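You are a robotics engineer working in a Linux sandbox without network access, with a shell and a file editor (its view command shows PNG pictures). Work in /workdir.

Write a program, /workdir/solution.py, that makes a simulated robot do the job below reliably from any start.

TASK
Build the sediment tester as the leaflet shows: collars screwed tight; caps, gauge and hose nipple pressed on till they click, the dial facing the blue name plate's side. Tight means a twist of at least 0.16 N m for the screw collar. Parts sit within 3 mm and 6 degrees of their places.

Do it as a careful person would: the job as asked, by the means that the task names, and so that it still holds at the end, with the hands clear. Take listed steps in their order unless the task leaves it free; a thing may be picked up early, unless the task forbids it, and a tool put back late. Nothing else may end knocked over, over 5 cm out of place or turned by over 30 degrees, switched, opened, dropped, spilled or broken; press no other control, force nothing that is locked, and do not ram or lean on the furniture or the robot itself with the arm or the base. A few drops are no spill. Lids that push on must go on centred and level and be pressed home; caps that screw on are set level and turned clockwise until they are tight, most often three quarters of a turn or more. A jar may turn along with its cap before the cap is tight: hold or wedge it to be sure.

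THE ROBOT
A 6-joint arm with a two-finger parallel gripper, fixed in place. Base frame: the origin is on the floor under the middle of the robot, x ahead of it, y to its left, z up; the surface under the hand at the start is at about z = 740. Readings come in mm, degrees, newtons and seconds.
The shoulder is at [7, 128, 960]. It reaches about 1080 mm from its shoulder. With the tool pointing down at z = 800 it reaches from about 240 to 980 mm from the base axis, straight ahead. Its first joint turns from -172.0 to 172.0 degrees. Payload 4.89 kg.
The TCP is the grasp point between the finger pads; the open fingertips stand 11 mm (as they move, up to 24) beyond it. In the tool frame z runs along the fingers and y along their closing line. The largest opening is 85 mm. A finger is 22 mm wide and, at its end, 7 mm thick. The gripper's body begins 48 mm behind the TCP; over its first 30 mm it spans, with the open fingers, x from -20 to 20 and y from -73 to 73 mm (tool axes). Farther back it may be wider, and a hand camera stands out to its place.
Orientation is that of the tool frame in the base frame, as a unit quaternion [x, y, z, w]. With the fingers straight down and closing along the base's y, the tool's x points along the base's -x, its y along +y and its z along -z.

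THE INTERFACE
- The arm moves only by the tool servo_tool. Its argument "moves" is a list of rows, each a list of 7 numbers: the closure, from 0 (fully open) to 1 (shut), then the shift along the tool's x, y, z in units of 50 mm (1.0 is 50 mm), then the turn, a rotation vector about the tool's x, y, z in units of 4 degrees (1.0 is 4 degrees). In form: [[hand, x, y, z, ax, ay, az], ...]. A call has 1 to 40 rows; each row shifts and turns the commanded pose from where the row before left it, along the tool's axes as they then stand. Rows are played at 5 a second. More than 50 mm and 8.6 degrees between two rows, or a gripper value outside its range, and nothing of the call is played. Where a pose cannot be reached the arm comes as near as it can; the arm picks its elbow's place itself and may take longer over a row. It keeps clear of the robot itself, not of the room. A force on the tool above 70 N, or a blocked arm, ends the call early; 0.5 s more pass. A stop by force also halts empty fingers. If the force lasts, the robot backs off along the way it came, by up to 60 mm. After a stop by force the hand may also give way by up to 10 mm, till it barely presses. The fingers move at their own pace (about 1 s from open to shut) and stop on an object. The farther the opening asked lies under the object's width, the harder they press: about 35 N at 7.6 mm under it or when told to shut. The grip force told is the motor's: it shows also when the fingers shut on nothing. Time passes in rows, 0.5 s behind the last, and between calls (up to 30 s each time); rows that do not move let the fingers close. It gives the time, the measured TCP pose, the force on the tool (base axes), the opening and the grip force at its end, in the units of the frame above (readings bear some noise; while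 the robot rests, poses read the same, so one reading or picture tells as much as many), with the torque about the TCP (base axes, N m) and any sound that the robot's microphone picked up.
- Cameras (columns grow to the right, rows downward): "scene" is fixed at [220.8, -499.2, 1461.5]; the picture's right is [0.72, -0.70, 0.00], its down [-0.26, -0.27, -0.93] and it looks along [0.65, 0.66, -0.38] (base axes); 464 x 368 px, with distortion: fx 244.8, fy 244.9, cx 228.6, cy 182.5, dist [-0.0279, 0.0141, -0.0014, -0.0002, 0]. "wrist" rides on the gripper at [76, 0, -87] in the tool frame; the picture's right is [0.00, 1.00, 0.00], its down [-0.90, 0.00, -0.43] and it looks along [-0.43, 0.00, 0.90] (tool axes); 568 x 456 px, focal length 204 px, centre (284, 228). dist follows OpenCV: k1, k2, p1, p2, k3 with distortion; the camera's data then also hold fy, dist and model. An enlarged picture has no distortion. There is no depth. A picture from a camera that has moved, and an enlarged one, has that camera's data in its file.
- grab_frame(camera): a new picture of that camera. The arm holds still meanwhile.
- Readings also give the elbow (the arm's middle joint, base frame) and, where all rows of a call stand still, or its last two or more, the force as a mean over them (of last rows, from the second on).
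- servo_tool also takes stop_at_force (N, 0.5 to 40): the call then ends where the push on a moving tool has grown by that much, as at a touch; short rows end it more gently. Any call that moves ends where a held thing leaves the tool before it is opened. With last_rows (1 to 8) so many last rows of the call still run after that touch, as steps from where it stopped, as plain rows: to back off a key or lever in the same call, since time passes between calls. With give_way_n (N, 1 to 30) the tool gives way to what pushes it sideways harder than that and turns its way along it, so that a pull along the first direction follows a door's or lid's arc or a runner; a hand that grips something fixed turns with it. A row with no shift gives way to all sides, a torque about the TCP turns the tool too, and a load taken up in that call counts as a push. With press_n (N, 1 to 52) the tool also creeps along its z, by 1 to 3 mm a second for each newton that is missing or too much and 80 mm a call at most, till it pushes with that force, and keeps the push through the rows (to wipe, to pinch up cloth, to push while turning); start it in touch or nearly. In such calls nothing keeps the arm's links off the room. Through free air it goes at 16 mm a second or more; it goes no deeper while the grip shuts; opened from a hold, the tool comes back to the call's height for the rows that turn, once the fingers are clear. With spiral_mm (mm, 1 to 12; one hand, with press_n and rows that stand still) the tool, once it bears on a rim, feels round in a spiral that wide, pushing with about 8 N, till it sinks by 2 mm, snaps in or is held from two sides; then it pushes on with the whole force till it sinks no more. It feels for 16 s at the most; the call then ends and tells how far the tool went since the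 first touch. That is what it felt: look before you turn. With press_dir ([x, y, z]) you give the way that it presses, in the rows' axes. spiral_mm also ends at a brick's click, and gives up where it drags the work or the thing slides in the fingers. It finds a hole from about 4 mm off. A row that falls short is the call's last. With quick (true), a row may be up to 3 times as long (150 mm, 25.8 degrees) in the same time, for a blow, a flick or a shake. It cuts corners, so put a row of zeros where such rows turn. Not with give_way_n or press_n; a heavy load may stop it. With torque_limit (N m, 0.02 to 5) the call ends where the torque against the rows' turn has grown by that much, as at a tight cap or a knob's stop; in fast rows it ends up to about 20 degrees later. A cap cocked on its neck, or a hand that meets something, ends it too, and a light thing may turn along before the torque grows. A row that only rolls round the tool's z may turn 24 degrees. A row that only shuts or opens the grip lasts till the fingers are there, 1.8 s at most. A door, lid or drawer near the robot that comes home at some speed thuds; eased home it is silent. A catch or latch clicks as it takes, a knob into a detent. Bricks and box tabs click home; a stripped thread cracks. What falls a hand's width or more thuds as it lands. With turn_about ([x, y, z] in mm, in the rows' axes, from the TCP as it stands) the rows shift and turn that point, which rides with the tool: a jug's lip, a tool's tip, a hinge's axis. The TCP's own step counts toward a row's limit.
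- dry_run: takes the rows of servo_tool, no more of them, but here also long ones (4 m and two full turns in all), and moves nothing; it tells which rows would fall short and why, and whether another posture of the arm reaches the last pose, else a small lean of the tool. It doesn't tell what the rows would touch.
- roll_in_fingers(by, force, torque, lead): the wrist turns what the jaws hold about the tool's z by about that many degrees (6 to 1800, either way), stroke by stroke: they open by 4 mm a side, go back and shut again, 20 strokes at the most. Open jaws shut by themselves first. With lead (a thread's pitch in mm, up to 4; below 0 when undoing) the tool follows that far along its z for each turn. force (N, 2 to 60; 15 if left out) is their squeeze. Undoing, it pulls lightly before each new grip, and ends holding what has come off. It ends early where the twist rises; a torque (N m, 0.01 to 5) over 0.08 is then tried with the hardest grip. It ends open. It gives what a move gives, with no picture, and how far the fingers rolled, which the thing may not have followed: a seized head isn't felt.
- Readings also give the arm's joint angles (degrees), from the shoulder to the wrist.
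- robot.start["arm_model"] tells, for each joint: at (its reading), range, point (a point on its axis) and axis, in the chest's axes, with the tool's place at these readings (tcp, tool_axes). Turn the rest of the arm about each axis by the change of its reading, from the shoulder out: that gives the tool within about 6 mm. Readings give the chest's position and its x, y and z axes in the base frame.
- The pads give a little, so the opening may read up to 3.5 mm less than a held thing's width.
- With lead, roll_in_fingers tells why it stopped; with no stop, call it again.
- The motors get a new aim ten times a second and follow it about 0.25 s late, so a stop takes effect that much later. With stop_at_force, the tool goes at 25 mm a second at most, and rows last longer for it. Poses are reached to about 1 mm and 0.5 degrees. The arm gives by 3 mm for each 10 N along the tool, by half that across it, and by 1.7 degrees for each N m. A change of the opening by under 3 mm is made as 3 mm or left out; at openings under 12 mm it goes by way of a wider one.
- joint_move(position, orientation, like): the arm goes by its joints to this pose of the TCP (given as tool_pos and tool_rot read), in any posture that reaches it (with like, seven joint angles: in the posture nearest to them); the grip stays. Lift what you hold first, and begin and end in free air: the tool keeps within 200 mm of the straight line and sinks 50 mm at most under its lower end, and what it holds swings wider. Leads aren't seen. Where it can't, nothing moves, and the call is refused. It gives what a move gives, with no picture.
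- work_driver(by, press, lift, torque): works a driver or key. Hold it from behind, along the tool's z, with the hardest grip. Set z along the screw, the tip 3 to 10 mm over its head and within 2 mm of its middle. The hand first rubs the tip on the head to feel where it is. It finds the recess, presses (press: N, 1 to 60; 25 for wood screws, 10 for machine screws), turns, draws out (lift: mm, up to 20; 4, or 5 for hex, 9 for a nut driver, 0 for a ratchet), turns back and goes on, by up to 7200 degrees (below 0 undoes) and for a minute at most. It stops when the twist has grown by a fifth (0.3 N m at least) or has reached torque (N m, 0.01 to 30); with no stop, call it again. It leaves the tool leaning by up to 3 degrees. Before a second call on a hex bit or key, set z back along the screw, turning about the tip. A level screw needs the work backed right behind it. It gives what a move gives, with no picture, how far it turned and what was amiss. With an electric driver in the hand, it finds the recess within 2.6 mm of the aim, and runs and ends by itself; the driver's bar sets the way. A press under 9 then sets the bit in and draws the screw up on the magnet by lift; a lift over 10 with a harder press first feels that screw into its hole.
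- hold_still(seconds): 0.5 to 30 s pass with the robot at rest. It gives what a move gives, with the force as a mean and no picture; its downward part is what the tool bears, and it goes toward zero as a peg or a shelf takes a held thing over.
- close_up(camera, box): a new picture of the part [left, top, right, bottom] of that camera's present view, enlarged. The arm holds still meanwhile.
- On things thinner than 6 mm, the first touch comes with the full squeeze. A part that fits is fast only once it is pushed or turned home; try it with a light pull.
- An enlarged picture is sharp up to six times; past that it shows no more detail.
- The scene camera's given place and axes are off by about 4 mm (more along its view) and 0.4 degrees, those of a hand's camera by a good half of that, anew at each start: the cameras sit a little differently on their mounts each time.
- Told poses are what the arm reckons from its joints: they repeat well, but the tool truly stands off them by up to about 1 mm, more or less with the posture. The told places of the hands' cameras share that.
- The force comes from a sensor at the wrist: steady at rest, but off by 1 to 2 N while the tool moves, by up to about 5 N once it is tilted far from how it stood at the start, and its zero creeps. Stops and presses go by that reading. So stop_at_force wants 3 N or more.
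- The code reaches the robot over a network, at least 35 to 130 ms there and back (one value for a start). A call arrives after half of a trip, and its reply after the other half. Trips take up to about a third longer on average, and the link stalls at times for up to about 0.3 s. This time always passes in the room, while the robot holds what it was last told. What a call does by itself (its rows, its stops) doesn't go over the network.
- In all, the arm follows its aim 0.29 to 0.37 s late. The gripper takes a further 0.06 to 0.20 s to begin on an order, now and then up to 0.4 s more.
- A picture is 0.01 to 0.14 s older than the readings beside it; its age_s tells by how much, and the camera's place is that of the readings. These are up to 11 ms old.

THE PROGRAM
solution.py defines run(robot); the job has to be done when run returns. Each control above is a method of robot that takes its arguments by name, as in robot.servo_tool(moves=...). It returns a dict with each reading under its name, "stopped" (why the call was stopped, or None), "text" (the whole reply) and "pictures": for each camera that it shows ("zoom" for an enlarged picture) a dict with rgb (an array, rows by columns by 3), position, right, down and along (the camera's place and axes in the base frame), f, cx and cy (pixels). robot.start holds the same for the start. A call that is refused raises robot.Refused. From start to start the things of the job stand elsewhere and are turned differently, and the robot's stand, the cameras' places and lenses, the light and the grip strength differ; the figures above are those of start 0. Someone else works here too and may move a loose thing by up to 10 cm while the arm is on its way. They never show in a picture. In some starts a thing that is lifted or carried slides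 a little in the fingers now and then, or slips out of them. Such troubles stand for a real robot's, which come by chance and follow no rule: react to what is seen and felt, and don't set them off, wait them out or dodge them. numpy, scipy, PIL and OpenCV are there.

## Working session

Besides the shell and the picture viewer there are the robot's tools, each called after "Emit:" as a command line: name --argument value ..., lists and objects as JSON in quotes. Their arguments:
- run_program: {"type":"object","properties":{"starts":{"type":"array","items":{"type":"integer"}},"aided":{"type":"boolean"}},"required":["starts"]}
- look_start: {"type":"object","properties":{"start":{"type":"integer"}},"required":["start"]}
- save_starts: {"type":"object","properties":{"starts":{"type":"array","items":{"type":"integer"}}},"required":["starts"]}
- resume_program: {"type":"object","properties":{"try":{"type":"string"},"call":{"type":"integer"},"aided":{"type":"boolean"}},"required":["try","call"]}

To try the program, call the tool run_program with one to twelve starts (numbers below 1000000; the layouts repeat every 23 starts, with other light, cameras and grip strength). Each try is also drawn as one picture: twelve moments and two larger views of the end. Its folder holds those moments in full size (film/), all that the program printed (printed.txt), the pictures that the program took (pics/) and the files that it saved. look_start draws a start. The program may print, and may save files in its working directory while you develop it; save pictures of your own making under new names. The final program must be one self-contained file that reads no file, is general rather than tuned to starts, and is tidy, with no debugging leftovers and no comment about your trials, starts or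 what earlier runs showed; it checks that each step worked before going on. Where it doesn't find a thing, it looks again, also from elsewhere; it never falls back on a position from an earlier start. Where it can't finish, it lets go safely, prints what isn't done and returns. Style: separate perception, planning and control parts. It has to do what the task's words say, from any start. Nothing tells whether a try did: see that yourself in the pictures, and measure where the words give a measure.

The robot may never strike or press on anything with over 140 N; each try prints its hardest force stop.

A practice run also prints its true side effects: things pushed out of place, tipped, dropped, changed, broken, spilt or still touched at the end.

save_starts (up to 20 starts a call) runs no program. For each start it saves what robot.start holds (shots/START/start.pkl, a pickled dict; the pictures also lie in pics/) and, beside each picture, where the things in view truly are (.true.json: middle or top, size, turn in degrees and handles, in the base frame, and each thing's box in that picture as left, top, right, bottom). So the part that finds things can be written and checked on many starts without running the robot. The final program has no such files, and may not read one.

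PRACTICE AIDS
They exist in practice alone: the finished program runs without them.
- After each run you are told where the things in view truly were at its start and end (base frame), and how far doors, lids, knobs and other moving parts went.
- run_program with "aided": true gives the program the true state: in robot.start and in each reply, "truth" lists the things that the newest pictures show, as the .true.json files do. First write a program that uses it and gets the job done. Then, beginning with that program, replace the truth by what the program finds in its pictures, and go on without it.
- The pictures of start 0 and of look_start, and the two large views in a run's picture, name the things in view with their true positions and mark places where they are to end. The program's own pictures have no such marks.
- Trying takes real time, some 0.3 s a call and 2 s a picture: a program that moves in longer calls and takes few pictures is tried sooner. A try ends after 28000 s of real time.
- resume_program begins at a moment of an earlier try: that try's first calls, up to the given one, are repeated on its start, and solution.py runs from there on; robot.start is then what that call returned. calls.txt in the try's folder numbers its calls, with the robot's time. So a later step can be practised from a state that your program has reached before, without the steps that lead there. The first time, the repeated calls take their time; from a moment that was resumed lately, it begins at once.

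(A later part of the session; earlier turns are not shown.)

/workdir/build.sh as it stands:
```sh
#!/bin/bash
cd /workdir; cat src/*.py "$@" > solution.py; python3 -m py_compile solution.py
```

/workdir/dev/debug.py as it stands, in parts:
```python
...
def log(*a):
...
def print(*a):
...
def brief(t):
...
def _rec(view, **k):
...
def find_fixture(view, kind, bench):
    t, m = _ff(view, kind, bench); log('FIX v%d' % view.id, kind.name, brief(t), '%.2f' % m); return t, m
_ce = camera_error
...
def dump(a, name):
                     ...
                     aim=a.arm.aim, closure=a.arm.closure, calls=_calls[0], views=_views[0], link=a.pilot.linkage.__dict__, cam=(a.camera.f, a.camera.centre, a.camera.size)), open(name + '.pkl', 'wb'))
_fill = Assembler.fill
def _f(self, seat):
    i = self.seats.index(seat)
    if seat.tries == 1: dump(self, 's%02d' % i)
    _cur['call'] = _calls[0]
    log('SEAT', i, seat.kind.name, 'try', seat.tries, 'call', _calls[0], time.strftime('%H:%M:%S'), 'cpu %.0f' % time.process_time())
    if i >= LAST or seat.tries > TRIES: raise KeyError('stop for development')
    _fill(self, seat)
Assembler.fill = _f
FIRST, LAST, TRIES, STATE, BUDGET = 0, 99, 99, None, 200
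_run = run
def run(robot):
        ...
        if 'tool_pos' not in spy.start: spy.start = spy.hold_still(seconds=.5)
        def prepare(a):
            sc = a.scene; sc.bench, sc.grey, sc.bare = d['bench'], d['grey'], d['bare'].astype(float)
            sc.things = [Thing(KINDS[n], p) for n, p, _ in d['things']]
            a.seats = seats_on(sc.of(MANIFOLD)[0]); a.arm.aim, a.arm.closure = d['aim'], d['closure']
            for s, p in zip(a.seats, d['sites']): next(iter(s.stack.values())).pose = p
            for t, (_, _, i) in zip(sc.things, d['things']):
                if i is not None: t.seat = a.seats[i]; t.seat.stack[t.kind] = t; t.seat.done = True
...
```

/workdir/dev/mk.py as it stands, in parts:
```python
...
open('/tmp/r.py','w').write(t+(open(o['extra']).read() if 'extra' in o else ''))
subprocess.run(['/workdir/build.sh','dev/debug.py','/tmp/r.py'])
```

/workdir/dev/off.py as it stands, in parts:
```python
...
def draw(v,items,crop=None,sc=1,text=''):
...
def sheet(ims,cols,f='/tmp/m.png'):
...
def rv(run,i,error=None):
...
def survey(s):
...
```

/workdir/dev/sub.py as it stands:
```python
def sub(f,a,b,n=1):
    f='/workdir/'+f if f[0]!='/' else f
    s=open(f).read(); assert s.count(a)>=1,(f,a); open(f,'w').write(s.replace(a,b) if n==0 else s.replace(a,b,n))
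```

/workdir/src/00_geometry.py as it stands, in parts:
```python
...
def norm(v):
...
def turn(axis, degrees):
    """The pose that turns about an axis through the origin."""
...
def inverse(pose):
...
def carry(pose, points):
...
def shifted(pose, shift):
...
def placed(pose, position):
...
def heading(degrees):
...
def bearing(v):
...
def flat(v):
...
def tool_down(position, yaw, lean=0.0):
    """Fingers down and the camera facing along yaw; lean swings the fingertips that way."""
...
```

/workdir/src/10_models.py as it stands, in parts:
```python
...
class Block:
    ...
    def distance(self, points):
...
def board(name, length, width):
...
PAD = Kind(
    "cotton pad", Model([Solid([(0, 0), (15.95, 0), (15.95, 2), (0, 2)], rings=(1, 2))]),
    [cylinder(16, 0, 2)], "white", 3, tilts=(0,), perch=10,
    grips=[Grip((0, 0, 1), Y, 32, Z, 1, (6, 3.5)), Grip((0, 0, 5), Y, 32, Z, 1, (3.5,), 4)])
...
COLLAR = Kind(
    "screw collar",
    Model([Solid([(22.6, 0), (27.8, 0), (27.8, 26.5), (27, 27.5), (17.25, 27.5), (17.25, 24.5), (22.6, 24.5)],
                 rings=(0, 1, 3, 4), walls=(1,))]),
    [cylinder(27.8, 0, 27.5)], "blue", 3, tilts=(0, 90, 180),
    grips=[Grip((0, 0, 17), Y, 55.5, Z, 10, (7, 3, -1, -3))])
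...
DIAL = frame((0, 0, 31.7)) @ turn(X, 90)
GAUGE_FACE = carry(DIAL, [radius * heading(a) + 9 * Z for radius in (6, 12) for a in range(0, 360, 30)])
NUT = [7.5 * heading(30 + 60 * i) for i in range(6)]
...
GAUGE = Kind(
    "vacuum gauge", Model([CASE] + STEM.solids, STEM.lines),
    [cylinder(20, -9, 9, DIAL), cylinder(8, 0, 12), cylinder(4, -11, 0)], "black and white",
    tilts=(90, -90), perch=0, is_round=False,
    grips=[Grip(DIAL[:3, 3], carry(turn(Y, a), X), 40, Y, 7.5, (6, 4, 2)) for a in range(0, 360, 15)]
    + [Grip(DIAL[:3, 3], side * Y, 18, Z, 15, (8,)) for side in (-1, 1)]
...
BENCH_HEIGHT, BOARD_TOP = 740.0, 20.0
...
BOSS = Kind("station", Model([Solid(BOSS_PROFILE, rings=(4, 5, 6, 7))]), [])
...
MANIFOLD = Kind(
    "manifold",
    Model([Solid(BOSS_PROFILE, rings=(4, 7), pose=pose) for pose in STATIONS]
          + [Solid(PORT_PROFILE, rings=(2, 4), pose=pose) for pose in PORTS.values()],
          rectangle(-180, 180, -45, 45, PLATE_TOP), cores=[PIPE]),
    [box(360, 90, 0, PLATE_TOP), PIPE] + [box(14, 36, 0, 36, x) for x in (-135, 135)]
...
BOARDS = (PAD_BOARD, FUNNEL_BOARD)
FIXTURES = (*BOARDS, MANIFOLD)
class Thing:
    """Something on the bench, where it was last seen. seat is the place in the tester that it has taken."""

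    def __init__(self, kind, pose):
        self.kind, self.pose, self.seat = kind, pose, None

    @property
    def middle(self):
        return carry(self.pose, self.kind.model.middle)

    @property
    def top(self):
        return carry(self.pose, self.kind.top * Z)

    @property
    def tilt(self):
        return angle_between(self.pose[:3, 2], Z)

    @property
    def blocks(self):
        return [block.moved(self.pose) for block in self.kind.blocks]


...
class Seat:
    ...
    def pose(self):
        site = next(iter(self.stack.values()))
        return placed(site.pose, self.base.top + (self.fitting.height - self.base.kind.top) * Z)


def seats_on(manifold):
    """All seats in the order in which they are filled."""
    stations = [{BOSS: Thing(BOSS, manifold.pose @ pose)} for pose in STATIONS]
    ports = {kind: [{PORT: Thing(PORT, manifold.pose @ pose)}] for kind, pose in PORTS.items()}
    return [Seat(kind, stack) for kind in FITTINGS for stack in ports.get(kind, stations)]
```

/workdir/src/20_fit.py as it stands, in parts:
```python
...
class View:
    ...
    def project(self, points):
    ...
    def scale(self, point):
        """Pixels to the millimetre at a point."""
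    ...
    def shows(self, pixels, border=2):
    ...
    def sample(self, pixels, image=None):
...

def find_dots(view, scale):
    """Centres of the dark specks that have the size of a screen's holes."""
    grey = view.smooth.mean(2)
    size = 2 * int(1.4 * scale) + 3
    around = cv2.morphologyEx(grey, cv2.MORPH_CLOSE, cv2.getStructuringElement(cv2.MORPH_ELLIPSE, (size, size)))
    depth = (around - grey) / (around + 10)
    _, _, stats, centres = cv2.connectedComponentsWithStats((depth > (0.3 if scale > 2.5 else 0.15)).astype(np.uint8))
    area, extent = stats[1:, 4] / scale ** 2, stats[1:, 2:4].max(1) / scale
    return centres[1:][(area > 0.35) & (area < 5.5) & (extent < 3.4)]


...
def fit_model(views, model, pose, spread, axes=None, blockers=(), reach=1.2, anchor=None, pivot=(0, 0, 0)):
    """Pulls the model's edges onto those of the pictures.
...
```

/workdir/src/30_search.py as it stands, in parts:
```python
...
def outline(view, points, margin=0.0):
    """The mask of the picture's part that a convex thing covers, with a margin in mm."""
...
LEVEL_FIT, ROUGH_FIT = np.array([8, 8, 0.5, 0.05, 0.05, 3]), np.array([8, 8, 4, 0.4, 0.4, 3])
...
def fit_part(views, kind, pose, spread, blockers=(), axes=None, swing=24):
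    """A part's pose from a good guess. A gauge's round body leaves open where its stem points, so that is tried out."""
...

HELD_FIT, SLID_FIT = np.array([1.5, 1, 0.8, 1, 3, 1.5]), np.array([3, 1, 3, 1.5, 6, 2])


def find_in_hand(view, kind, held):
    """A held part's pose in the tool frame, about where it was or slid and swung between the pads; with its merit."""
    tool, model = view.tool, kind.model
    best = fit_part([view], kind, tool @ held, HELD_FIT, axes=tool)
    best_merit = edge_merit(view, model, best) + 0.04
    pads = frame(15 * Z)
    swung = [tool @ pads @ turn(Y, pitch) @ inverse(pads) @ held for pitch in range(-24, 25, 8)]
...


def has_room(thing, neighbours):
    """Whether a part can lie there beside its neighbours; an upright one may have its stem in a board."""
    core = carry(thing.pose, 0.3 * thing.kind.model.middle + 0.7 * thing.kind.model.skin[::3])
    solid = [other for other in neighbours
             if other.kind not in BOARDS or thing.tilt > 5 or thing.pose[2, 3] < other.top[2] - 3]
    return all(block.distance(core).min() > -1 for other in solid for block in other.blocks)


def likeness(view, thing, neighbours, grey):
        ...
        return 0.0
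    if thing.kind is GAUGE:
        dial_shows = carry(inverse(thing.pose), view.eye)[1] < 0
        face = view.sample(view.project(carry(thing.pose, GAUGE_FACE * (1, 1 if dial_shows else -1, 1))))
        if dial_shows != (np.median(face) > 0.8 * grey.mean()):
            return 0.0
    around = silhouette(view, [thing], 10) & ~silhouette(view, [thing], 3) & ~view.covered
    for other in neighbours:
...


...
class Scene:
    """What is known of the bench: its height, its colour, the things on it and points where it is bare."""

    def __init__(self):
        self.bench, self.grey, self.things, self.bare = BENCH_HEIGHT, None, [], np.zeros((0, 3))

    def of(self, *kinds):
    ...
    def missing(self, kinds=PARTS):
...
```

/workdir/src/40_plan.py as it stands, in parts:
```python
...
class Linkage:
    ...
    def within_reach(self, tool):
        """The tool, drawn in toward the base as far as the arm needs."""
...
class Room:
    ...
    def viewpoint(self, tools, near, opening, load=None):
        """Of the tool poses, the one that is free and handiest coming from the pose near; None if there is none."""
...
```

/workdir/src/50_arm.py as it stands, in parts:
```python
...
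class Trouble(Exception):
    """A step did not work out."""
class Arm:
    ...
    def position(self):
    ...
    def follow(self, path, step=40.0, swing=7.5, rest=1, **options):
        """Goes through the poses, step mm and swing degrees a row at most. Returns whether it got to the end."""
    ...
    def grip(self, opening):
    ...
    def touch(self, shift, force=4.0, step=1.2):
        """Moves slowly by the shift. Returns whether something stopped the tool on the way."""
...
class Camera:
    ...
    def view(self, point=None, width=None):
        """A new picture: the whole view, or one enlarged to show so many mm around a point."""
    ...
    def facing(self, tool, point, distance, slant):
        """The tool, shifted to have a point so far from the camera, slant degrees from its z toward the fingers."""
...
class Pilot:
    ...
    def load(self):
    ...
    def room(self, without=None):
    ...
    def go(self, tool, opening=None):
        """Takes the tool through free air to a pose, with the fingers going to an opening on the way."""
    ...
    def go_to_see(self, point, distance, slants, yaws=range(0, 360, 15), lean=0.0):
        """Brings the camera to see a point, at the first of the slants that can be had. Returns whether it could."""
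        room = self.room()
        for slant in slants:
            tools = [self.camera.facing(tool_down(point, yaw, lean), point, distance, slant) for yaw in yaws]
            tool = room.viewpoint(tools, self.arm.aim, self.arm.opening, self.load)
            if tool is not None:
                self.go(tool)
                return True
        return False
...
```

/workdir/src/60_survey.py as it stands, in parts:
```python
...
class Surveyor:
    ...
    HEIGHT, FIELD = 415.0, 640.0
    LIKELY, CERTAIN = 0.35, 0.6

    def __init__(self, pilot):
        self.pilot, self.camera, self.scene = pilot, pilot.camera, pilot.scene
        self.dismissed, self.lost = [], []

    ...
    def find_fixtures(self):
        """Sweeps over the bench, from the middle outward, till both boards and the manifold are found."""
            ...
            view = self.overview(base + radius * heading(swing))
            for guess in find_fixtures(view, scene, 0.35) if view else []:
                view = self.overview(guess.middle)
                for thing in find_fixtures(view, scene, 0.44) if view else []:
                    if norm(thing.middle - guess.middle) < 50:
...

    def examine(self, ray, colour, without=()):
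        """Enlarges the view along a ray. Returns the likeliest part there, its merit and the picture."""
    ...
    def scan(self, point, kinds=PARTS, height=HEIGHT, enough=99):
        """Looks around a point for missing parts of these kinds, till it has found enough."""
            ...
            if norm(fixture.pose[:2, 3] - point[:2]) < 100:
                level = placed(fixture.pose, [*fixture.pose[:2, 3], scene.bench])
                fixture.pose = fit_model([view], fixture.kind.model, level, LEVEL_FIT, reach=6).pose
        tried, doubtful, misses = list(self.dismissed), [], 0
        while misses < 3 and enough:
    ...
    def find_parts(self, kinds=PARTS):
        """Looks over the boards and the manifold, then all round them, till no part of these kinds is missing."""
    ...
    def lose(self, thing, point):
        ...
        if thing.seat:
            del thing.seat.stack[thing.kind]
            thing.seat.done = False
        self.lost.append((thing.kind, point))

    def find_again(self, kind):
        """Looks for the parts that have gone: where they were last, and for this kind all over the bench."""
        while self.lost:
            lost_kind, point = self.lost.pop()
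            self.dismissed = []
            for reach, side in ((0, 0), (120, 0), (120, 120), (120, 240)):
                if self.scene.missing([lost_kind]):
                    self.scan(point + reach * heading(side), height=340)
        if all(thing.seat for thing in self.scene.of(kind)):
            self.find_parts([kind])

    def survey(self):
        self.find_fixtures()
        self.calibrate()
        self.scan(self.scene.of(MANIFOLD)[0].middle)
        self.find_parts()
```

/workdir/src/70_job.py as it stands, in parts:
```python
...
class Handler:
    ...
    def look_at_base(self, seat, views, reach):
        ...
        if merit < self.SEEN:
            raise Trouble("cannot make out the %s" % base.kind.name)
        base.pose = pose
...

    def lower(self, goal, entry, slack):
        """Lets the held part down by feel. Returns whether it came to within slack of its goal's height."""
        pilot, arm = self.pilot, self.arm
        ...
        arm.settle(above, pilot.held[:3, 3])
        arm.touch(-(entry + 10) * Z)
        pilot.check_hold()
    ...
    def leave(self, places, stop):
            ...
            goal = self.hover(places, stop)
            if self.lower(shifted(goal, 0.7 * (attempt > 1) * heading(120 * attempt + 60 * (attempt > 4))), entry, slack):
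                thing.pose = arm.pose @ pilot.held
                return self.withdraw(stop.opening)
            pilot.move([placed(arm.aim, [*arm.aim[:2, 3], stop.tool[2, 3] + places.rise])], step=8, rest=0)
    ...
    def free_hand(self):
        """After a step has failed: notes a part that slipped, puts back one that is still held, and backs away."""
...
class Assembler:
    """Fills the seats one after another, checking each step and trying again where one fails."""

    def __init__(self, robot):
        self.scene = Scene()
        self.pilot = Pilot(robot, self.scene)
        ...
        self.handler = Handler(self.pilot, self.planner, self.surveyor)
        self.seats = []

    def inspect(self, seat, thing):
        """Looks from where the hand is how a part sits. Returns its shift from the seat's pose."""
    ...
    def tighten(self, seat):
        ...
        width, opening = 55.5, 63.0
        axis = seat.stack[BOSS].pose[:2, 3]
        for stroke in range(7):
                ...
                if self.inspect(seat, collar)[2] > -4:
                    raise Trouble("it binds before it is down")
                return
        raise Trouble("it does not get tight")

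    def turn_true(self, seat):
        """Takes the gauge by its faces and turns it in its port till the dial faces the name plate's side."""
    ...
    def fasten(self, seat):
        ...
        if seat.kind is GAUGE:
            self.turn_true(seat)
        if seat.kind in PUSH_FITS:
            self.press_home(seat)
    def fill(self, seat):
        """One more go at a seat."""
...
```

View /tmp/m.png

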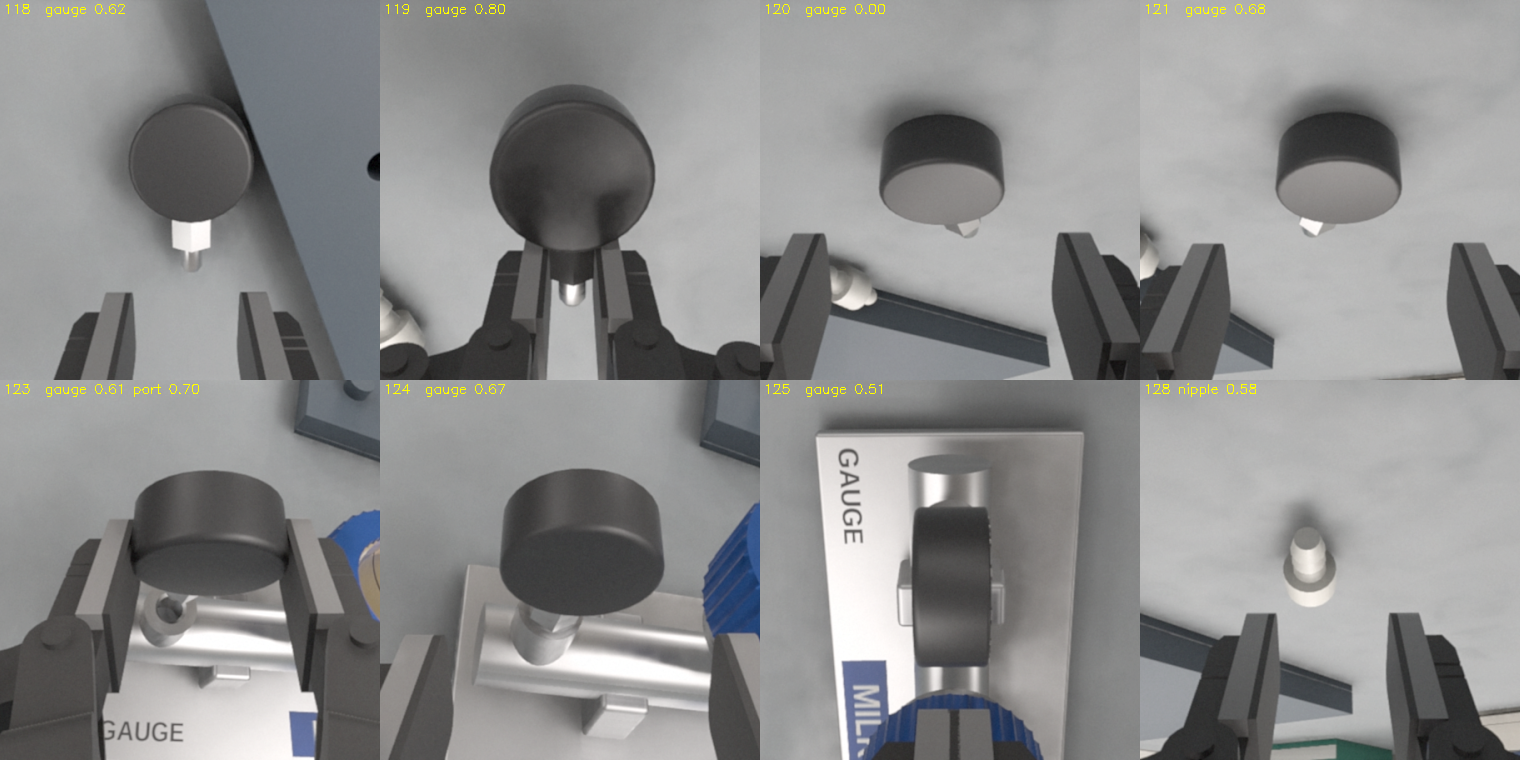

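```bash
cd /workdir; grep -H "IDENT.*vacuum gauge" runs/*/log.txt | awk '{print $1,$2,$NF,$(NF-1)}' | sed 's/runs.//; s/.log.txt:IDENT//' | tr '\n' ';' | cut -c1-1500; echo; cat dev/sv.py | head -30; ls runs | tr '\n' ' ' | cut -c1-1500
```

```text
021_start0 v49 0.0]] [[740.0,;021_start0 v55 0.0]] [740.0,;021_start0 v64 0.0]] [[740.0,;021_start12 v69 0.0]] [741.0,;021_start12 v71 0.0]] [741.0,;021_start12 v80 0.0]] [[741.0,;021_start3 v65 0.0]] [740.0,;021_start3 v66 0.0]] [740.0,;021_start3 v74 0.0]] [[740.0,;023_start1 v43 2.0s 0.48;023_start1 v45 2.0s 0.50;024_start1 v29 6.4s 0.24;024_start1 v32 6.2s 0.16;024_start1 v42 2.4s 0.55;024_start1 v44 2.8s 0.53;024_start1 v46 2.2s 0.57;024_start1 v47 2.7s 0.51;024_start1 v54 5.5s 0.34;024_start1 v58 1.5s 0.18;024_start1 v62 2.5s 0.45;024_start1 v65 2.3s 0.54;024_start1 v66 2.7s 0.55;029_start0 v41 2.0s 0.53;029_start0 v43 2.1s 0.51;032_start0 v120 1.0s 0.71;

import sys; sys.path.insert(0,'/workdir/dev')
from off import *
run=sys.argv[1]; sc=float(sys.argv[2]); cols=int(sys.argv[3])
ids=[]
for a in sys.argv[4:]:
    ids+= list(range(int(a.split('-')[0]),int(a.split('-')[1])+1)) if '-' in a else [int(a)]
sheet([draw(rv(run,i),[],sc=sc,text=str(i)) for i in ids],cols)
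002_start1 004_start0 005_start0 005_start1 005_start10 005_start11 005_start2 005_start3 005_start4 005_start5 005_start6 005_start7 005_start8 005_start9 006_start0 007_start0 008_start3 009_start3 010_start3 011_start0 012_start0 013_start0 014_start0 015_start0 016_start0 017_start0 018_start0 019_start0 020_start0 021_start0 021_start12 021_start3 021_start6 022_start0 022_start1 022_start10 022_start11 022_start13 022_start2 022_start4 022_start5 022_start6 022_start7 022_start8 022_start9 023_start1 024_start1 025_start1 026_start1 027_start1 028_start1 029_start0 030_start0 031_start0 032_start0 
```

```bash
cd /workdir && grep -h "gauge" runs/021_start6/log.txt | cut -c1-120 | head -5; python3 - <<'E'
import sys; sys.path.insert(0,'/workdir/dev')
from off import *
import os
print(len(os.listdir('runs/021_start6/v')))
t=None
for f in glob.glob('/workdir/shots/6/**/*.true.json',recursive=True):
    d=json.load(open(f)); d=d if isinstance(d,list) else list(d.values())[0]
    for x in d:
        if 'gauge' in str(x): t=x
print(t)
p=np.array(t['middle'],float)
ims=[]
for f in sorted(glob.glob('runs/021_start6/v/*.pkl')):
    v=rv('021_start6',int(f[-7:-4])); u=v.project(p)
    if v.shows(u,40) and v.scale(p)>1.2: ims.append(draw(v,[],sc=.7,text='%d %.1f'%(v.id,v.scale(p))))
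print(len(ims)); sheet(ims[:6],3)
E
```

```text
10Traceback (most recent call last):
  File "<stdin>", line 8, in <module>
TypeError: 'float' object is not iterable
```

```bash
cd /workdir && python3 - <<'E'
import sys; sys.path.insert(0,'/workdir/dev')
from off import *
import os
def truth(s):
    out={}
    for f in glob.glob('/workdir/shots/%d/**/*.true.json'%s,recursive=True):
        d=json.load(open(f))
        for k,v in d.items():
            if isinstance(v,list) and v and isinstance(v[0],dict):
                for x in v: out[(x['name'],tuple(x.get('middle',())))]=x
    return list(out.values())
g=[t for t in truth(6) if 'gauge' in t['name']]; print(g)
p=np.array(g[0]['middle'],float)
ims=[]
for v in survey(6):
    u=v.project(p)
    if v.shows(u,20):
        a,b=u.astype(int); r=int(40*v.scale(p)); c=v.rgb[max(b-r,0):b+r,max(a-r,0):a+r,::-1]; ims.append(cv2.resize(c,(400,400),interpolation=cv2.INTER_CUBIC)); print(v.scale(p))
sheet(ims[:3],3)
E
```

```text
[]Traceback (most recent call last):
  File "<stdin>", line 13, in <module>
IndexError: list index out of range
```

View /tmp/m.png

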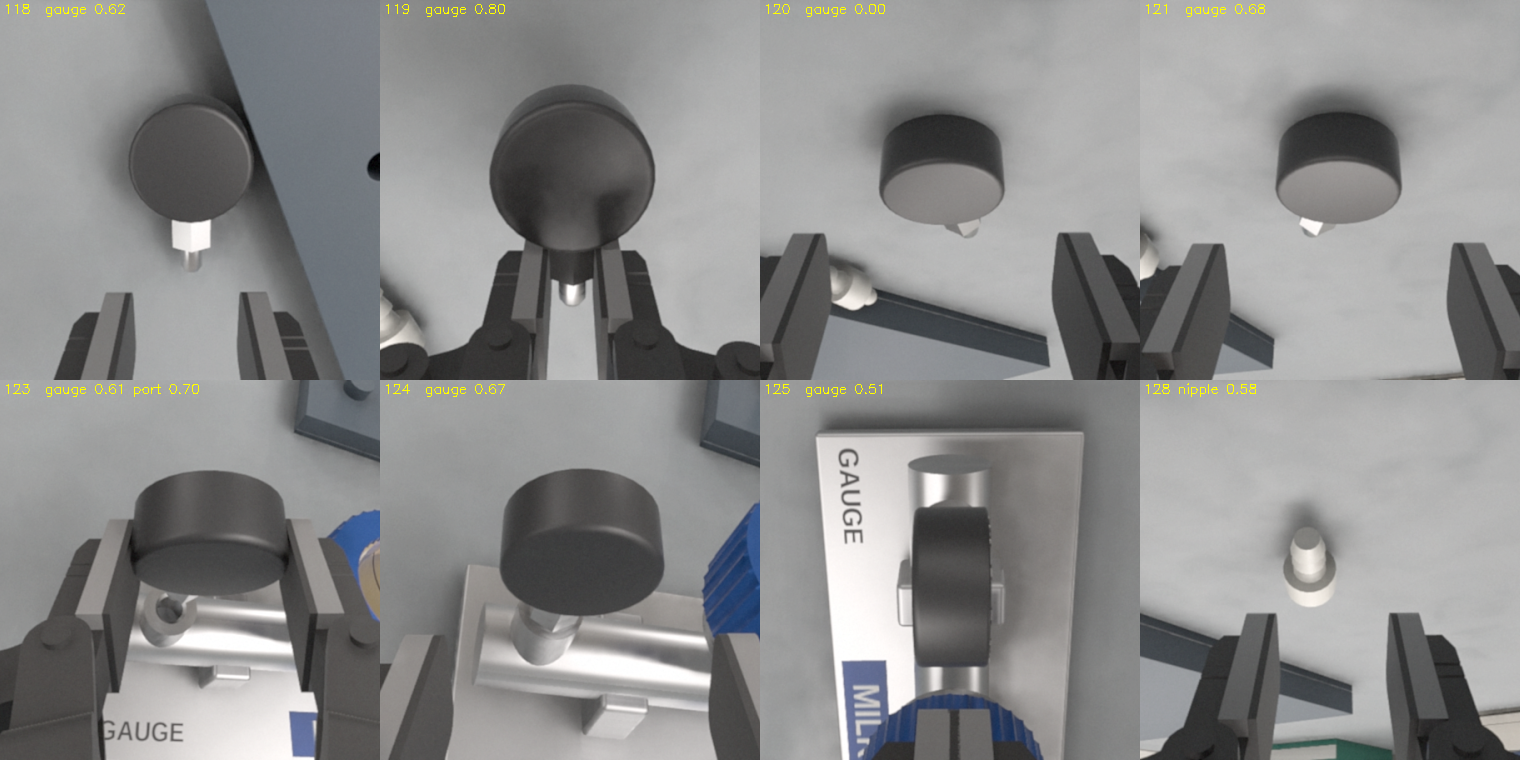

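```bash
cd /workdir && cat > /tmp/e.py <<'E'
def _x(self, seat):
    g = self.scene.of(GAUGE)[0]; c = carry(g.pose, DIAL[:3, 3]); y = bearing(g.pose[:3, 1])
    for side in (180, 0):
        for dist, slant, lean, dy in ((200, 15, 0, 0), (200, 35, 0, 0), (200, 35, 25, 0), (400, 35, 10, 0), (200, 35, 20, 50)):
            ok = self.pilot.go_to_see(c, dist, [slant], yaws=y + side + dy + 180 + np.array([-15, 0, 15]), lean=-lean)
            if ok:
                v = self.camera.view(c, 130); _rec(v, f='hand', kind=GAUGE.name, held=np.eye(4), pose=g.pose, merit=0)
                log('G', v.id, side, dist, slant, lean, carry(inverse(g.pose), v.eye))
    raise KeyError('for development')
Assembler.fill = _x
E
python3 dev/mk.py 032 16 extra=/tmp/e.py
```

```text
resume /workdir/runs/032_start0 call 549
```

Emit:
resume_program --try "032_start0" --call 549

```text
start 0: the program ran to its end; ended at 1106 s after 20 calls; force stops 0; side effects: none; picture: runs/033_start0/film.png
truly, at the start (base frame, mm): tester manifold middle [603.0, 293.0, 780.0], turned 59.0 degrees; pad support middle [361.0, 628.0, 752.0], turned 85.0 degrees; cotton pad middle [342.0, 446.0, 771.0], turned -43.0 degrees; filter funnel middle [869.0, 109.0, 797.0], turned -44.0 degrees; pad support middle [489.0, 505.0, 758.0], turned -43.0 degrees; cotton pad middle [391.0, 400.0, 771.0], turned -43.0 degrees; filter funnel middle [930.0, 49.0, 797.0], turned -44.0 degrees; pad support middle [584.0, 492.0, 752.0], turned 77.0 degrees; cotton pad middle [441.0, 353.0, 771.0], turned -43.0 degrees; filter funnel middle [991.0, -10.0, 797.0], turned -44.0 degrees; screw collar middle [819.0, 57.0, 774.0], turned -44.0 degrees; dust cap middle [391.0, 499.0, 766.0], turned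 -43.0 degrees; screw collar middle [880.0, -2.0, 774.0], turned -44.0 degrees; dust cap middle [440.0, 452.0, 766.0], turned -43.0 degrees; screw collar middle [941.0, -62.0, 774.0], turned -44.0 degrees; dust cap middle [490.0, 406.0, 766.0], turned -43.0 degrees
truly, at the end (base frame, mm): tester manifold middle [603.0, 293.0, 780.0], turned 59.0 degrees; filter funnel middle [603.0, 293.0, 863.0], turned -28.0 degrees; filter funnel middle [556.0, 216.0, 863.0], turned -34.0 degrees; filter funnel middle [649.0, 370.0, 863.0], turned 125.0 degrees; screw collar middle [603.0, 293.0, 826.0], turned -18.0 degrees; screw collar middle [556.0, 216.0, 826.0], turned -15.0 degrees; screw collar middle [650.0, 370.0, 826.0], turned -1.0 degrees; vacuum gauge middle [521.0, 158.0, 818.0], turned -121.0 degrees; hose nipple middle [741.0, 54.0, 749.0], turned -151.0 degrees; pad board middle [440.0, 452.0, 755.0], turned -43.0 degrees; funnel board middle [880.0, -2.0, 750.0], turned -44.0 degrees
#569 'for development'
#569 views 135 real 34 cpu 1
```

```bash
cd /workdir && grep "^G " runs/033*/log.txt; python3 dev/idv.py 033:$(grep "^G " runs/033*/log.txt | awk '{printf "%s%s",s,$2; s=","}') size=300 cols=5 raw=1
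```

```text
G 126 180 200 15 0 [-12.24 -48.07 222.83]
G 127 180 200 35 0 [ -28.82 -109.24  193.75]
G 128 180 200 35 25 [  1.23 -34.62 227.56]
G 129 180 400 35 10 [ -41.9  -160.54  393.68]
G 130 180 200 35 20 [ 48.24 -21.23 222.49]
G 131 0 200 15 0 [ 14.69  52.7  221.08]
G 132 0 200 35 0 [ 30.25 112.96 190.44]
G 133 0 200 35 25 [ 10.16  37.65 226.4 ]
G 134 0 400 35 10 [  0.75 173.07 390.7 ]
G 135 0 200 35 20 [-29.57  45.98 222.14]
```

View /tmp/m.png

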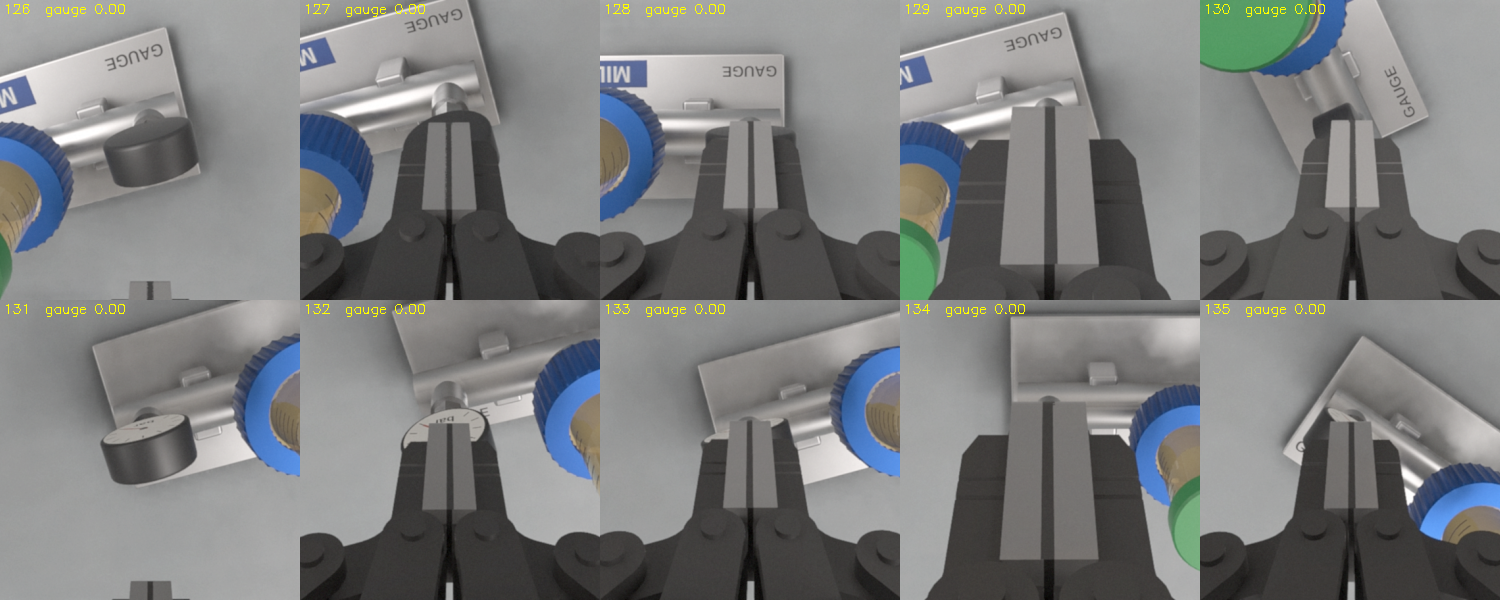

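```bash
cd /workdir && python3 - <<'E'
import sys; sys.path.insert(0,'dev')
from sub import sub
sub('src/10_models.py','GAUGE_FACE = carry(DIAL, [radius * heading(a) + 9 * Z for radius in (6, 12) for a in range(0, 360, 30)])',
 'GAUGE_FACE = carry(DIAL, [15 * heading(a) + 9 * Z for a in range(0, 360, 15)])')
sub('src/30_search.py','''def find_dots(view''' if 0 else '''def has_room(thing''','''def dial_marks(view, pose):
    """The share of dark marks on the gauge's face that is turned to the camera; the back is plain, however it shines."""
    front = carry(inverse(pose), view.eye)[1] < 0
    face = outline(view, carry(pose, GAUGE_FACE * (1, 1 if front else -1, 1))) & ~view.covered
    return float((dark_marks(view, view.scale(pose[:3, 3]))[face] > 0.06).sum() / max(face.sum(), 200))


def has_room(thing''')
sub('src/20_fit.py','''def find_dots(view, scale):
    """Centres of the dark specks that have the size of a screen's holes."""
    grey = view.smooth.mean(2)
    size = 2 * int(1.4 * scale) + 3
    around = cv2.morphologyEx(grey, cv2.MORPH_CLOSE, cv2.getStructuringElement(cv2.MORPH_ELLIPSE, (size, size)))
    depth = (around - grey) / (around + 10)
''','''def dark_marks(view, scale, floor=10):
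    """How much darker than their surroundings the pixels of narrow marks are, from 0 to 1."""
    grey = view.smooth.mean(2)
    size = 2 * int(1.4 * scale) + 3
    around = cv2.morphologyEx(grey, cv2.MORPH_CLOSE, cv2.getStructuringElement(cv2.MORPH_ELLIPSE, (size, size)))
    return (around - grey) / (around + floor)


def find_dots(view, scale):
    """Centres of the dark specks that have the size of a screen's holes."""
    depth = dark_marks(view, scale)
''')
sub('src/30_search.py','dark_marks(view, view.scale(pose[:3, 3]))[face]','dark_marks(view, view.scale(pose[:3, 3]), 100)[face]')
E
cat > /tmp/a.py <<'E'
import sys; sys.path.insert(0,'/workdir/dev')
from off import *
def recs(run,i):
    f=open(glob.glob('/workdir/runs/%s*'%run)[0]+'/v/%03d.rec'%i,'rb'); o=[]
    while 1:
        try: o.append(pickle.load(f))
        except EOFError: return o
for run,ids in (('033',(126,127,131,132)),('032',(118,119,120,121,123,124,125)),('029',(41,43)),('024',(42,44,46,47))):
    for i in ids:
        r=[r for r in recs(run,i) if r['kind']==GAUGE.name][0]; v=rv(run,i)
        print(run,i,'%.1f px/mm'%v.scale(r['pose'][:3,3]),'%.3f'%dial_marks(v,r['pose']))
E
python3 /tmp/a.py
```

```text
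033 126 3.0 px/mm 0.000
033 127 3.0 px/mm 0.000
033 131 3.0 px/mm 0.096
033 132 3.0 px/mm 0.000
032 118 3.3 px/mm 0.000
032 119 4.2 px/mm 0.000
032 120 3.2 px/mm 0.000
032 121 3.2 px/mm 0.000
032 123 3.8 px/mm 0.000
032 124 4.2 px/mm 0.000
032 125 4.2 px/mm 0.026
029 41 2.8 px/mm 0.000
029 43 3.2 px/mm 0.000
024 42 2.9 px/mm 0.000
024 44 3.0 px/mm 0.000
024 46 2.6 px/mm 0.000
024 47 3.0 px/mm 0.000
```

```bash
cd /workdir && python3 - <<'E'
import sys; sys.path.insert(0,'dev')
from sub import sub
# dial test
sub('src/30_search.py','''def dial_marks(view, pose):
    """The share of dark marks on the gauge's face that is turned to the camera; the back is plain, however it shines."""
    front = carry(inverse(pose), view.eye)[1] < 0
    face = outline(view, carry(pose, GAUGE_FACE * (1, 1 if front else -1, 1))) & ~view.covered
    return float((dark_marks(view, view.scale(pose[:3, 3]), 100)[face] > 0.06).sum() / max(face.sum(), 200))
''','''def faces_away(view, pose):
    """Whether a picture shows that the gauge faces the other way: its dial has dark marks, its back is plain."""
    front, scale = carry(inverse(pose), view.eye)[1] < 0, view.scale(pose[:3, 3])
    face = outline(view, carry(pose, GAUGE_FACE * (1, 1 if front else -1, 1))) & ~view.covered
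    return face.sum() > 150 * scale ** 2 and front != ((dark_marks(view, scale, 100)[face] > 0.06).mean() > 0.02)
''')
sub('src/30_search.py','''    if thing.kind is GAUGE:
        dial_shows = carry(inverse(thing.pose), view.eye)[1] < 0
        face = view.sample(view.project(carry(thing.pose, GAUGE_FACE * (1, 1 if dial_shows else -1, 1))))
        if dial_shows != (np.median(face) > 0.8 * grey.mean()):
            return 0.0
''','''    if thing.kind is GAUGE and faces_away(view, thing.pose):
        return 0.0
''')
sub('src/30_search.py','''    """Whether a part can lie there beside its neighbours; an upright one may have its stem in a board."""
    core = carry(thing.pose, 0.3 * thing.kind.model.middle + 0.7 * thing.kind.model.skin[::3])
    solid = [other for other in neighbours
             if other.kind not in BOARDS or thing.tilt > 5 or thing.pose[2, 3] < other.top[2] - 3]
    return all(block.distance(core).min() > -1 for other in solid for block in other.blocks)
''','''    """Whether a part can lie there beside its neighbours; an upright one may have its stem in a hole."""
    core = 0.3 * thing.kind.model.middle + 0.7 * thing.kind.model.skin[::3]
    core = carry(thing.pose, core[core[:, 2] > 1] if thing.tilt < 8 else core)
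    return all(block.distance(core).min() > -1 for other in neighbours for block in other.blocks)
''')
sub('src/30_search.py','''    best = fit_part([view], kind, tool @ held, HELD_FIT, axes=tool)
''','''    best = fit_part([view], kind, tool @ held, FAINT_FIT if kind is PAD else HELD_FIT, axes=tool)
''')
sub('src/30_search.py','''HELD_FIT, SLID_FIT = np.array([1.5, 1, 0.8, 1, 3, 1.5]), np.array([3, 1, 3, 1.5, 6, 2])
''','''# A pad's faint edges say little about how far off it is.
HELD_FIT, FAINT_FIT = np.array([1.5, 1, 0.8, 1, 3, 1.5]), np.array([1.5, 1, 0.08, 1, 3, 1.5])
SLID_FIT = np.array([3, 1, 3, 1.5, 6, 2])
''')
# open fingers for looking
sub('src/50_arm.py','''        room = self.room()
        for slant in slants:
            tools = [self.camera.facing(tool_down(point, yaw, lean), point, distance, slant) for yaw in yaws]
            tool = room.viewpoint(tools, self.arm.aim, self.arm.opening, self.load)
            if tool is not None:
                self.go(tool)
''','''        room = self.room()
        for slant in slants:
            tools = [self.camera.facing(tool_down(point, yaw, lean), point, distance, slant) for yaw in yaws]
            tool = room.viewpoint(tools, self.arm.aim, 85)
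            if tool is not None:
                self.go(tool, 85)
''')
sub('src/50_arm.py','''"""Brings the camera to see a point, at the first of the slants that can be had. Returns whether it could."""''',
'''"""Opens the hand and brings the camera to see a point, at the first slant to be had. Returns whether it could."""''')
# job
sub('src/70_job.py','''    def lower(self, goal, entry, slack):
        """Lets the held part down by feel. Returns whether it came to within slack of its goal's height."""''',
'''    def lower(self, goal, entry, slack, drift):
        """Lets the held part down by feel, drifting sideways. Returns whether it came to within slack of its goal's height."""''')
sub('src/70_job.py','arm.touch(-(entry + 10) * Z)','arm.touch(drift - (entry + 10) * Z)')
sub('src/70_job.py','''            if self.lower(shifted(goal, 0.7 * (attempt > 1) * heading(120 * attempt + 60 * (attempt > 4))), entry, slack):
                thing.pose = arm.pose @ pilot.held
''','''            aim = shifted(goal, 0.7 * (attempt > 1) * heading(120 * attempt + 60 * (attempt > 4)))
            drift = flat(seat.site.pose[:3, 3] - goal[:3, 3]) if seat and seat.kind is COLLAR else np.zeros(3)
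            if self.lower(aim, entry, slack, drift):
                thing.pose = arm.pose @ pilot.held
                if thing.kind is PAD:
                    arm.grip(self.transfer.width + 1.5)
''')
sub('src/10_models.py','''    @property
    def base(self):''','''    @property
    def site(self):
        return next(iter(self.stack.values()))

    @property
    def base(self):''')
sub('src/10_models.py','''        site = next(iter(self.stack.values()))
        return placed(site.pose,''','''        return placed(self.site.pose,''')
sub('src/70_job.py','axis = seat.stack[BOSS].pose[:2, 3]','axis = seat.site.pose[:2, 3]')
sub('src/70_job.py','''                    raise Trouble("it binds before it is down")
                return
''','''                    raise Trouble("it binds before it is down")
                seat.base.pose = placed(seat.site.pose, [*axis, seat.base.pose[2, 3]])
                return
''')
sub('src/70_job.py','''    def turn_true(self, seat):''','''    def check_dial(self, seat):
        """Looks at the gauge in its port from the front or the back; if it faces away, it counts as loose again."""
        gauge = seat.part
        yaws = bearing(gauge.pose[:3, 1]) + np.array([-25, 0, 25, 155, 180, 205])
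        if self.pilot.go_to_see(gauge.middle, 220, (35, 25), yaws):
            if faces_away(self.camera.view(gauge.middle, 110), gauge.pose):
                gauge.pose = gauge.pose @ turn(Z, 180)
                seat.vacate()
                raise Trouble("its dial faces the wrong way")

    def turn_true(self, seat):''')
sub('src/70_job.py','''            self.turn_true(seat)
''','''            self.check_dial(seat)
            self.turn_true(seat)
''')
sub('src/10_models.py','''

def seats_on(manifold):''','''
    def vacate(self):
        self.stack.pop(self.kind).seat, self.done = None, False


def seats_on(manifold):''')
sub('src/60_survey.py','''            del thing.seat.stack[thing.kind]
            thing.seat.done = False
''','''            thing.seat.vacate()
''')
E
python3 dev/mk.py tries=6; cat > /tmp/e.py <<'E'
E
python3 -c "import solution"
```

```text
(no output)
```

```bash
cd /workdir && python3 - <<'E'
import sys; sys.path.insert(0,'dev')
from sub import sub
sub('src/30_search.py','''    """What is known of the bench: its height, its colour, the things on it and points where it is bare."""

    def __init__(self):
        self.bench, self.grey, self.things, self.bare = BENCH_HEIGHT, None, [], np.zeros((0, 3))
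''','''    """What is known of the bench: its height and colour, points where it is bare, the things on it and the seats."""

    def __init__(self):
        self.bench, self.grey, self.bare = BENCH_HEIGHT, None, np.zeros((0, 3))
        self.things, self.seats = [], []

    def move_fixture(self, fixture, pose):
        """Notes that a board or the manifold has been moved, with all that is on it."""
        pose = pose if pose[:3, 0] @ fixture.pose[:3, 0] > 0 else pose @ turn(Z, 180)
        change, plate = pose @ inverse(fixture.pose), fixture.blocks[0]
        riders = {thing for thing in self.things + [seat.site for seat in self.seats]
                  if plate.distance(np.array([*thing.middle[:2], plate.pose[2, 3]])) < 0}
        for thing in riders:
            thing.pose = change @ thing.pose
''')
sub('src/60_survey.py','self.dismissed, self.lost = [], []','self.dismissed, self.upsets = [], []')
sub('src/60_survey.py','''                level = placed(fixture.pose, [*fixture.pose[:2, 3], scene.bench])
                fixture.pose = fit_model([view], fixture.kind.model, level, LEVEL_FIT, reach=6).pose
''','''                self.check_fixture(view, fixture)
''')
sub('src/60_survey.py','''    def examine(self, ray''','''    def check_fixture(self, view, fixture):
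        """Notes where a board or the manifold stands now."""
        found, merit = find_fixture(view, fixture.kind, self.scene)
        if merit > self.PLAIN and norm(flat(found.middle - fixture.middle)) > 5:
            self.scene.move_fixture(fixture, found.pose)
        if not any(seat.part for seat in self.scene.seats) or fixture.kind in BOARDS:
            level = placed(fixture.pose, [*fixture.pose[:2, 3], self.scene.bench])
            fixture.pose = fit_model([view], fixture.kind.model, level, LEVEL_FIT, reach=6).pose

    def examine(self, ray''')
sub('src/60_survey.py','LIKELY, CERTAIN = 0.35, 0.6','LIKELY, PLAIN, CERTAIN = 0.35, 0.44, 0.6')
sub('src/60_survey.py','find_fixtures(view, scene, 0.35)','find_fixtures(view, scene, self.LIKELY)')
sub('src/60_survey.py','find_fixtures(view, scene, 0.44)','find_fixtures(view, scene, self.PLAIN)')
sub('src/60_survey.py','self.lost.append((thing.kind, point))','self.upsets.append(point)')
s=open('src/60_survey.py').read()
a=s.index('    def find_again'); b=s.index('    def survey')
s=s[:a]+'''    def find_again(self, kind):
        """Looks around where things were not as expected, and all over the bench if no part of this kind is left."""
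        scene = self.scene
        while self.upsets:
            point, self.dismissed = self.upsets.pop(), []
            self.scan(min(scene.of(*FIXTURES), key=lambda fixture: fixture.blocks[0].distance(point)).middle)
            for reach, side in ((0, 0), (120, 0), (120, 120), (120, 240)):
                if scene.missing():
                    self.scan(point + reach * heading(side), height=340)
        if all(thing.seat for thing in scene.of(kind)):
            self.find_parts([kind])

'''+s[b:]
s=s.replace('''        self.find_parts()
''','''        self.scene.seats = seats_on(self.scene.of(MANIFOLD)[0])
        self.find_parts()
''')
open('src/60_survey.py','w').write(s)
sub('src/70_job.py','''            raise Trouble("cannot make out the %s" % base.kind.name)''','''            self.surveyor.upsets.append(base.top)
            raise Trouble("cannot make out the %s" % base.kind.name)''')
sub('src/70_job.py','''        self.seats = []

''','''
''')
s=open('src/70_job.py').read()
a=s.index('    def prepare')
s=s[:a]+'''    def rise(self):
        """Takes the hand straight up, well clear of everything."""
        top = placed(self.arm.aim, [*self.arm.position[:2], self.scene.bench + 330])
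        self.arm.follow([self.pilot.linkage.within_reach(top)], step=25)

    def prepare(self):
        self.rise()
        self.surveyor.survey()

    def build(self):
        """Works through the seats till all are filled or one of them fails again and again."""
        self.prepare()
        troubled = False
        while not all(seat.done for seat in self.scene.seats):
            seat = next(seat for seat in self.scene.seats if not seat.done)
            seat.tries += 1
            if seat.tries > self.TRIES:
                raise Trouble("a %s cannot be fitted" % seat.kind.name)
            try:
                if troubled:
                    self.handler.free_hand()
                troubled = False
                self.fill(seat)
            except Trouble as trouble:
                print("%s: %s" % (seat.kind.name, trouble))
                troubled = True

    def finish(self):
        """Leaves the hand empty and clear of the tester."""
        try:
            if self.pilot.carried is not None or self.arm.holds:
                self.handler.free_hand()
        except Trouble:
            self.arm.grip(self.arm.opening + 12)
        self.rise()


def run(robot):
    assembler = Assembler(robot)
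    try:
        assembler.build()
        print("The tester is built.")
    except Trouble as trouble:
        left = [seat.kind.name for seat in assembler.scene.seats if not seat.done]
        print("Stopped, as %s. Not fitted: %s." % (trouble, ", ".join(left) or "any of the parts"))
    assembler.finish()
'''
s=s.replace('''    """Fills the seats one after another, checking each step and trying again where one fails."""
''','''    """Fills the seats one after another, checking each step and trying again where one fails."""

    TRIES = 16
''')
open('src/70_job.py','w').write(s)
sub('dev/debug.py','a.seats','a.scene.seats',0)
sub('dev/debug.py','self.seats','self.scene.seats',0)
sub('dev/debug.py',"_fill = Assembler.fill","""_fin = Assembler.finish
def _fi(self):
    if self.scene.seats: dump(self, 'end')
    _fin(self)
Assembler.finish = _fi
_fill = Assembler.fill""")
sub('dev/debug.py',"log('FIX v%d' % view.id, kind.name, brief(t), '%.2f' % m)","log('FIX v%d' % view.id, kind.name, brief(t), '%.2f' % m)")
sub('dev/debug.py','BUDGET = 0, 99, 99, None, 200','BUDGET = 0, 99, 99, None, 300')
E
python3 dev/mk.py tries=8; python3 -c "import solution"
```

```text
(no output)
```

Emit:
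run_program --starts '[6,1]'

```text
start 6: the program ran to its end; ended at 445 s after 242 calls; force stops 0; side effects: none; picture: runs/034_start6/film.png
truly, at the start (base frame, mm): tester manifold middle [656.0, 372.0, 780.0], turned 31.0 degrees; pad support middle [538.0, 696.0, 752.0], turned 15.0 degrees; cotton pad middle [359.0, 572.0, 771.0], turned -52.0 degrees; filter funnel middle [997.0, 182.0, 797.0], turned -66.0 degrees; pad support middle [515.0, 606.0, 758.0], turned -52.0 degrees; cotton pad middle [400.0, 518.0, 771.0], turned -52.0 degrees; filter funnel middle [1032.0, 104.0, 797.0], turned -66.0 degrees; pad support middle [593.0, 503.0, 752.0], turned 56.0 degrees; cotton pad middle [442.0, 465.0, 771.0], turned -52.0 degrees; filter funnel middle [1067.0, 27.0, 797.0], turned -66.0 degrees; screw collar middle [931.0, 152.0, 774.0], turned -66.0 degrees; dust cap middle [416.0, 616.0, 766.0], turned -52.0 degrees; screw collar middle [967.0, 75.0, 774.0], turned -66.0 degrees; dust cap middle [458.0, 562.0, 766.0], turned -52.0 degrees; screw collar middle [1002.0, -3.0, 774.0], turned -66.0 degrees; dust cap middle [499.0, 508.0, 766.0], turned -52.0 degrees
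truly, at the end (base frame, mm): 
#73 pad support: it is not in the fingers
#158 pad support: it is not in the fingers
#242 'stop for development'
#242 views 79 real 495 cpu 109

start 1: the program ran to its end; ended at 510 s after 285 calls; force stops 0; side effects: none; picture: runs/034_start1/film.png
truly, at the start (base frame, mm): tester manifold middle [728.0, 233.0, 780.0], turned -135.0 degrees; pad support middle [514.0, 658.0, 752.0], turned 3.0 degrees; cotton pad middle [327.0, 507.0, 771.0], turned -46.0 degrees; filter funnel middle [924.0, 146.0, 797.0], turned -45.0 degrees; pad support middle [539.0, 569.0, 752.0], turned 41.0 degrees; cotton pad middle [374.0, 459.0, 771.0], turned -46.0 degrees; filter funnel middle [984.0, 86.0, 797.0], turned -45.0 degrees; pad support middle [572.0, 467.0, 752.0], turned -117.0 degrees; cotton pad middle [422.0, 410.0, 771.0], turned -46.0 degrees; filter funnel middle [1044.0, 26.0, 797.0], turned -45.0 degrees; screw collar middle [873.0, 95.0, 774.0], turned -45.0 degrees; dust cap middle [378.0, 558.0, 766.0], turned -46.0 degrees; screw collar middle [933.0, 35.0, 774.0], turned -45.0 degrees; dust cap middle [426.0, 509.0, 766.0], turned -46.0 degrees; screw collar middle [993.0, -25.0, 774.0], turned -45.0 degrees; dust cap middle [473.0, 461.0, 766.0], turned -46.0 degrees
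truly, at the end (base frame, mm): tester manifold middle [728.0, 233.0, 780.0], turned -135.0 degrees; cotton pad middle [327.0, 507.0, 771.0], turned -46.0 degrees; filter funnel middle [924.0, 146.0, 797.0], turned -45.0 degrees; pad support middle [793.0, 296.0, 818.0], turned 31.0 degrees; cotton pad middle [361.0, 519.0, 761.0], turned 126.0 degrees; filter funnel middle [984.0, 86.0, 797.0], turned -45.0 degrees; pad support middle [729.0, 232.0, 818.0], turned -61.0 degrees; cotton pad middle [728.0, 233.0, 831.0], turned -76.0 degrees; filter funnel middle [1044.0, 26.0, 797.0], turned -45.0 degrees; screw collar middle [873.0, 95.0, 774.0], turned -45.0 degrees; dust cap middle [378.0, 558.0, 766.0], turned -46.0 degrees; screw collar middle [933.0, 35.0, 774.0], turned -45.0 degrees; dust cap middle [426.0, 509.0, 766.0], turned -46.0 degrees; screw collar middle [993.0, -25.0, 774.0], turned -45.0 degrees; dust cap middle [473.0, 461.0, 766.0], turned -46.0 degrees; pad board middle [426.0, 509.0, 755.0], turned -46.0 degrees
#115 pad support: it is not in the fingers
#168 cotton pad: it is not in the fingers
#185 cotton pad: it is not in the fingers
#202 cotton pad: it is not in the fingers
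#219 cotton pad: it is not in the fingers
#236 cotton pad: it is not in the fingers
#249 cotton pad: it is not in the fingers
#266 cotton pad: it is not in the fingers
#283 cotton pad: it is not in the fingers
#285 'stop for development'
#285 views 89 real 618 cpu 119
```

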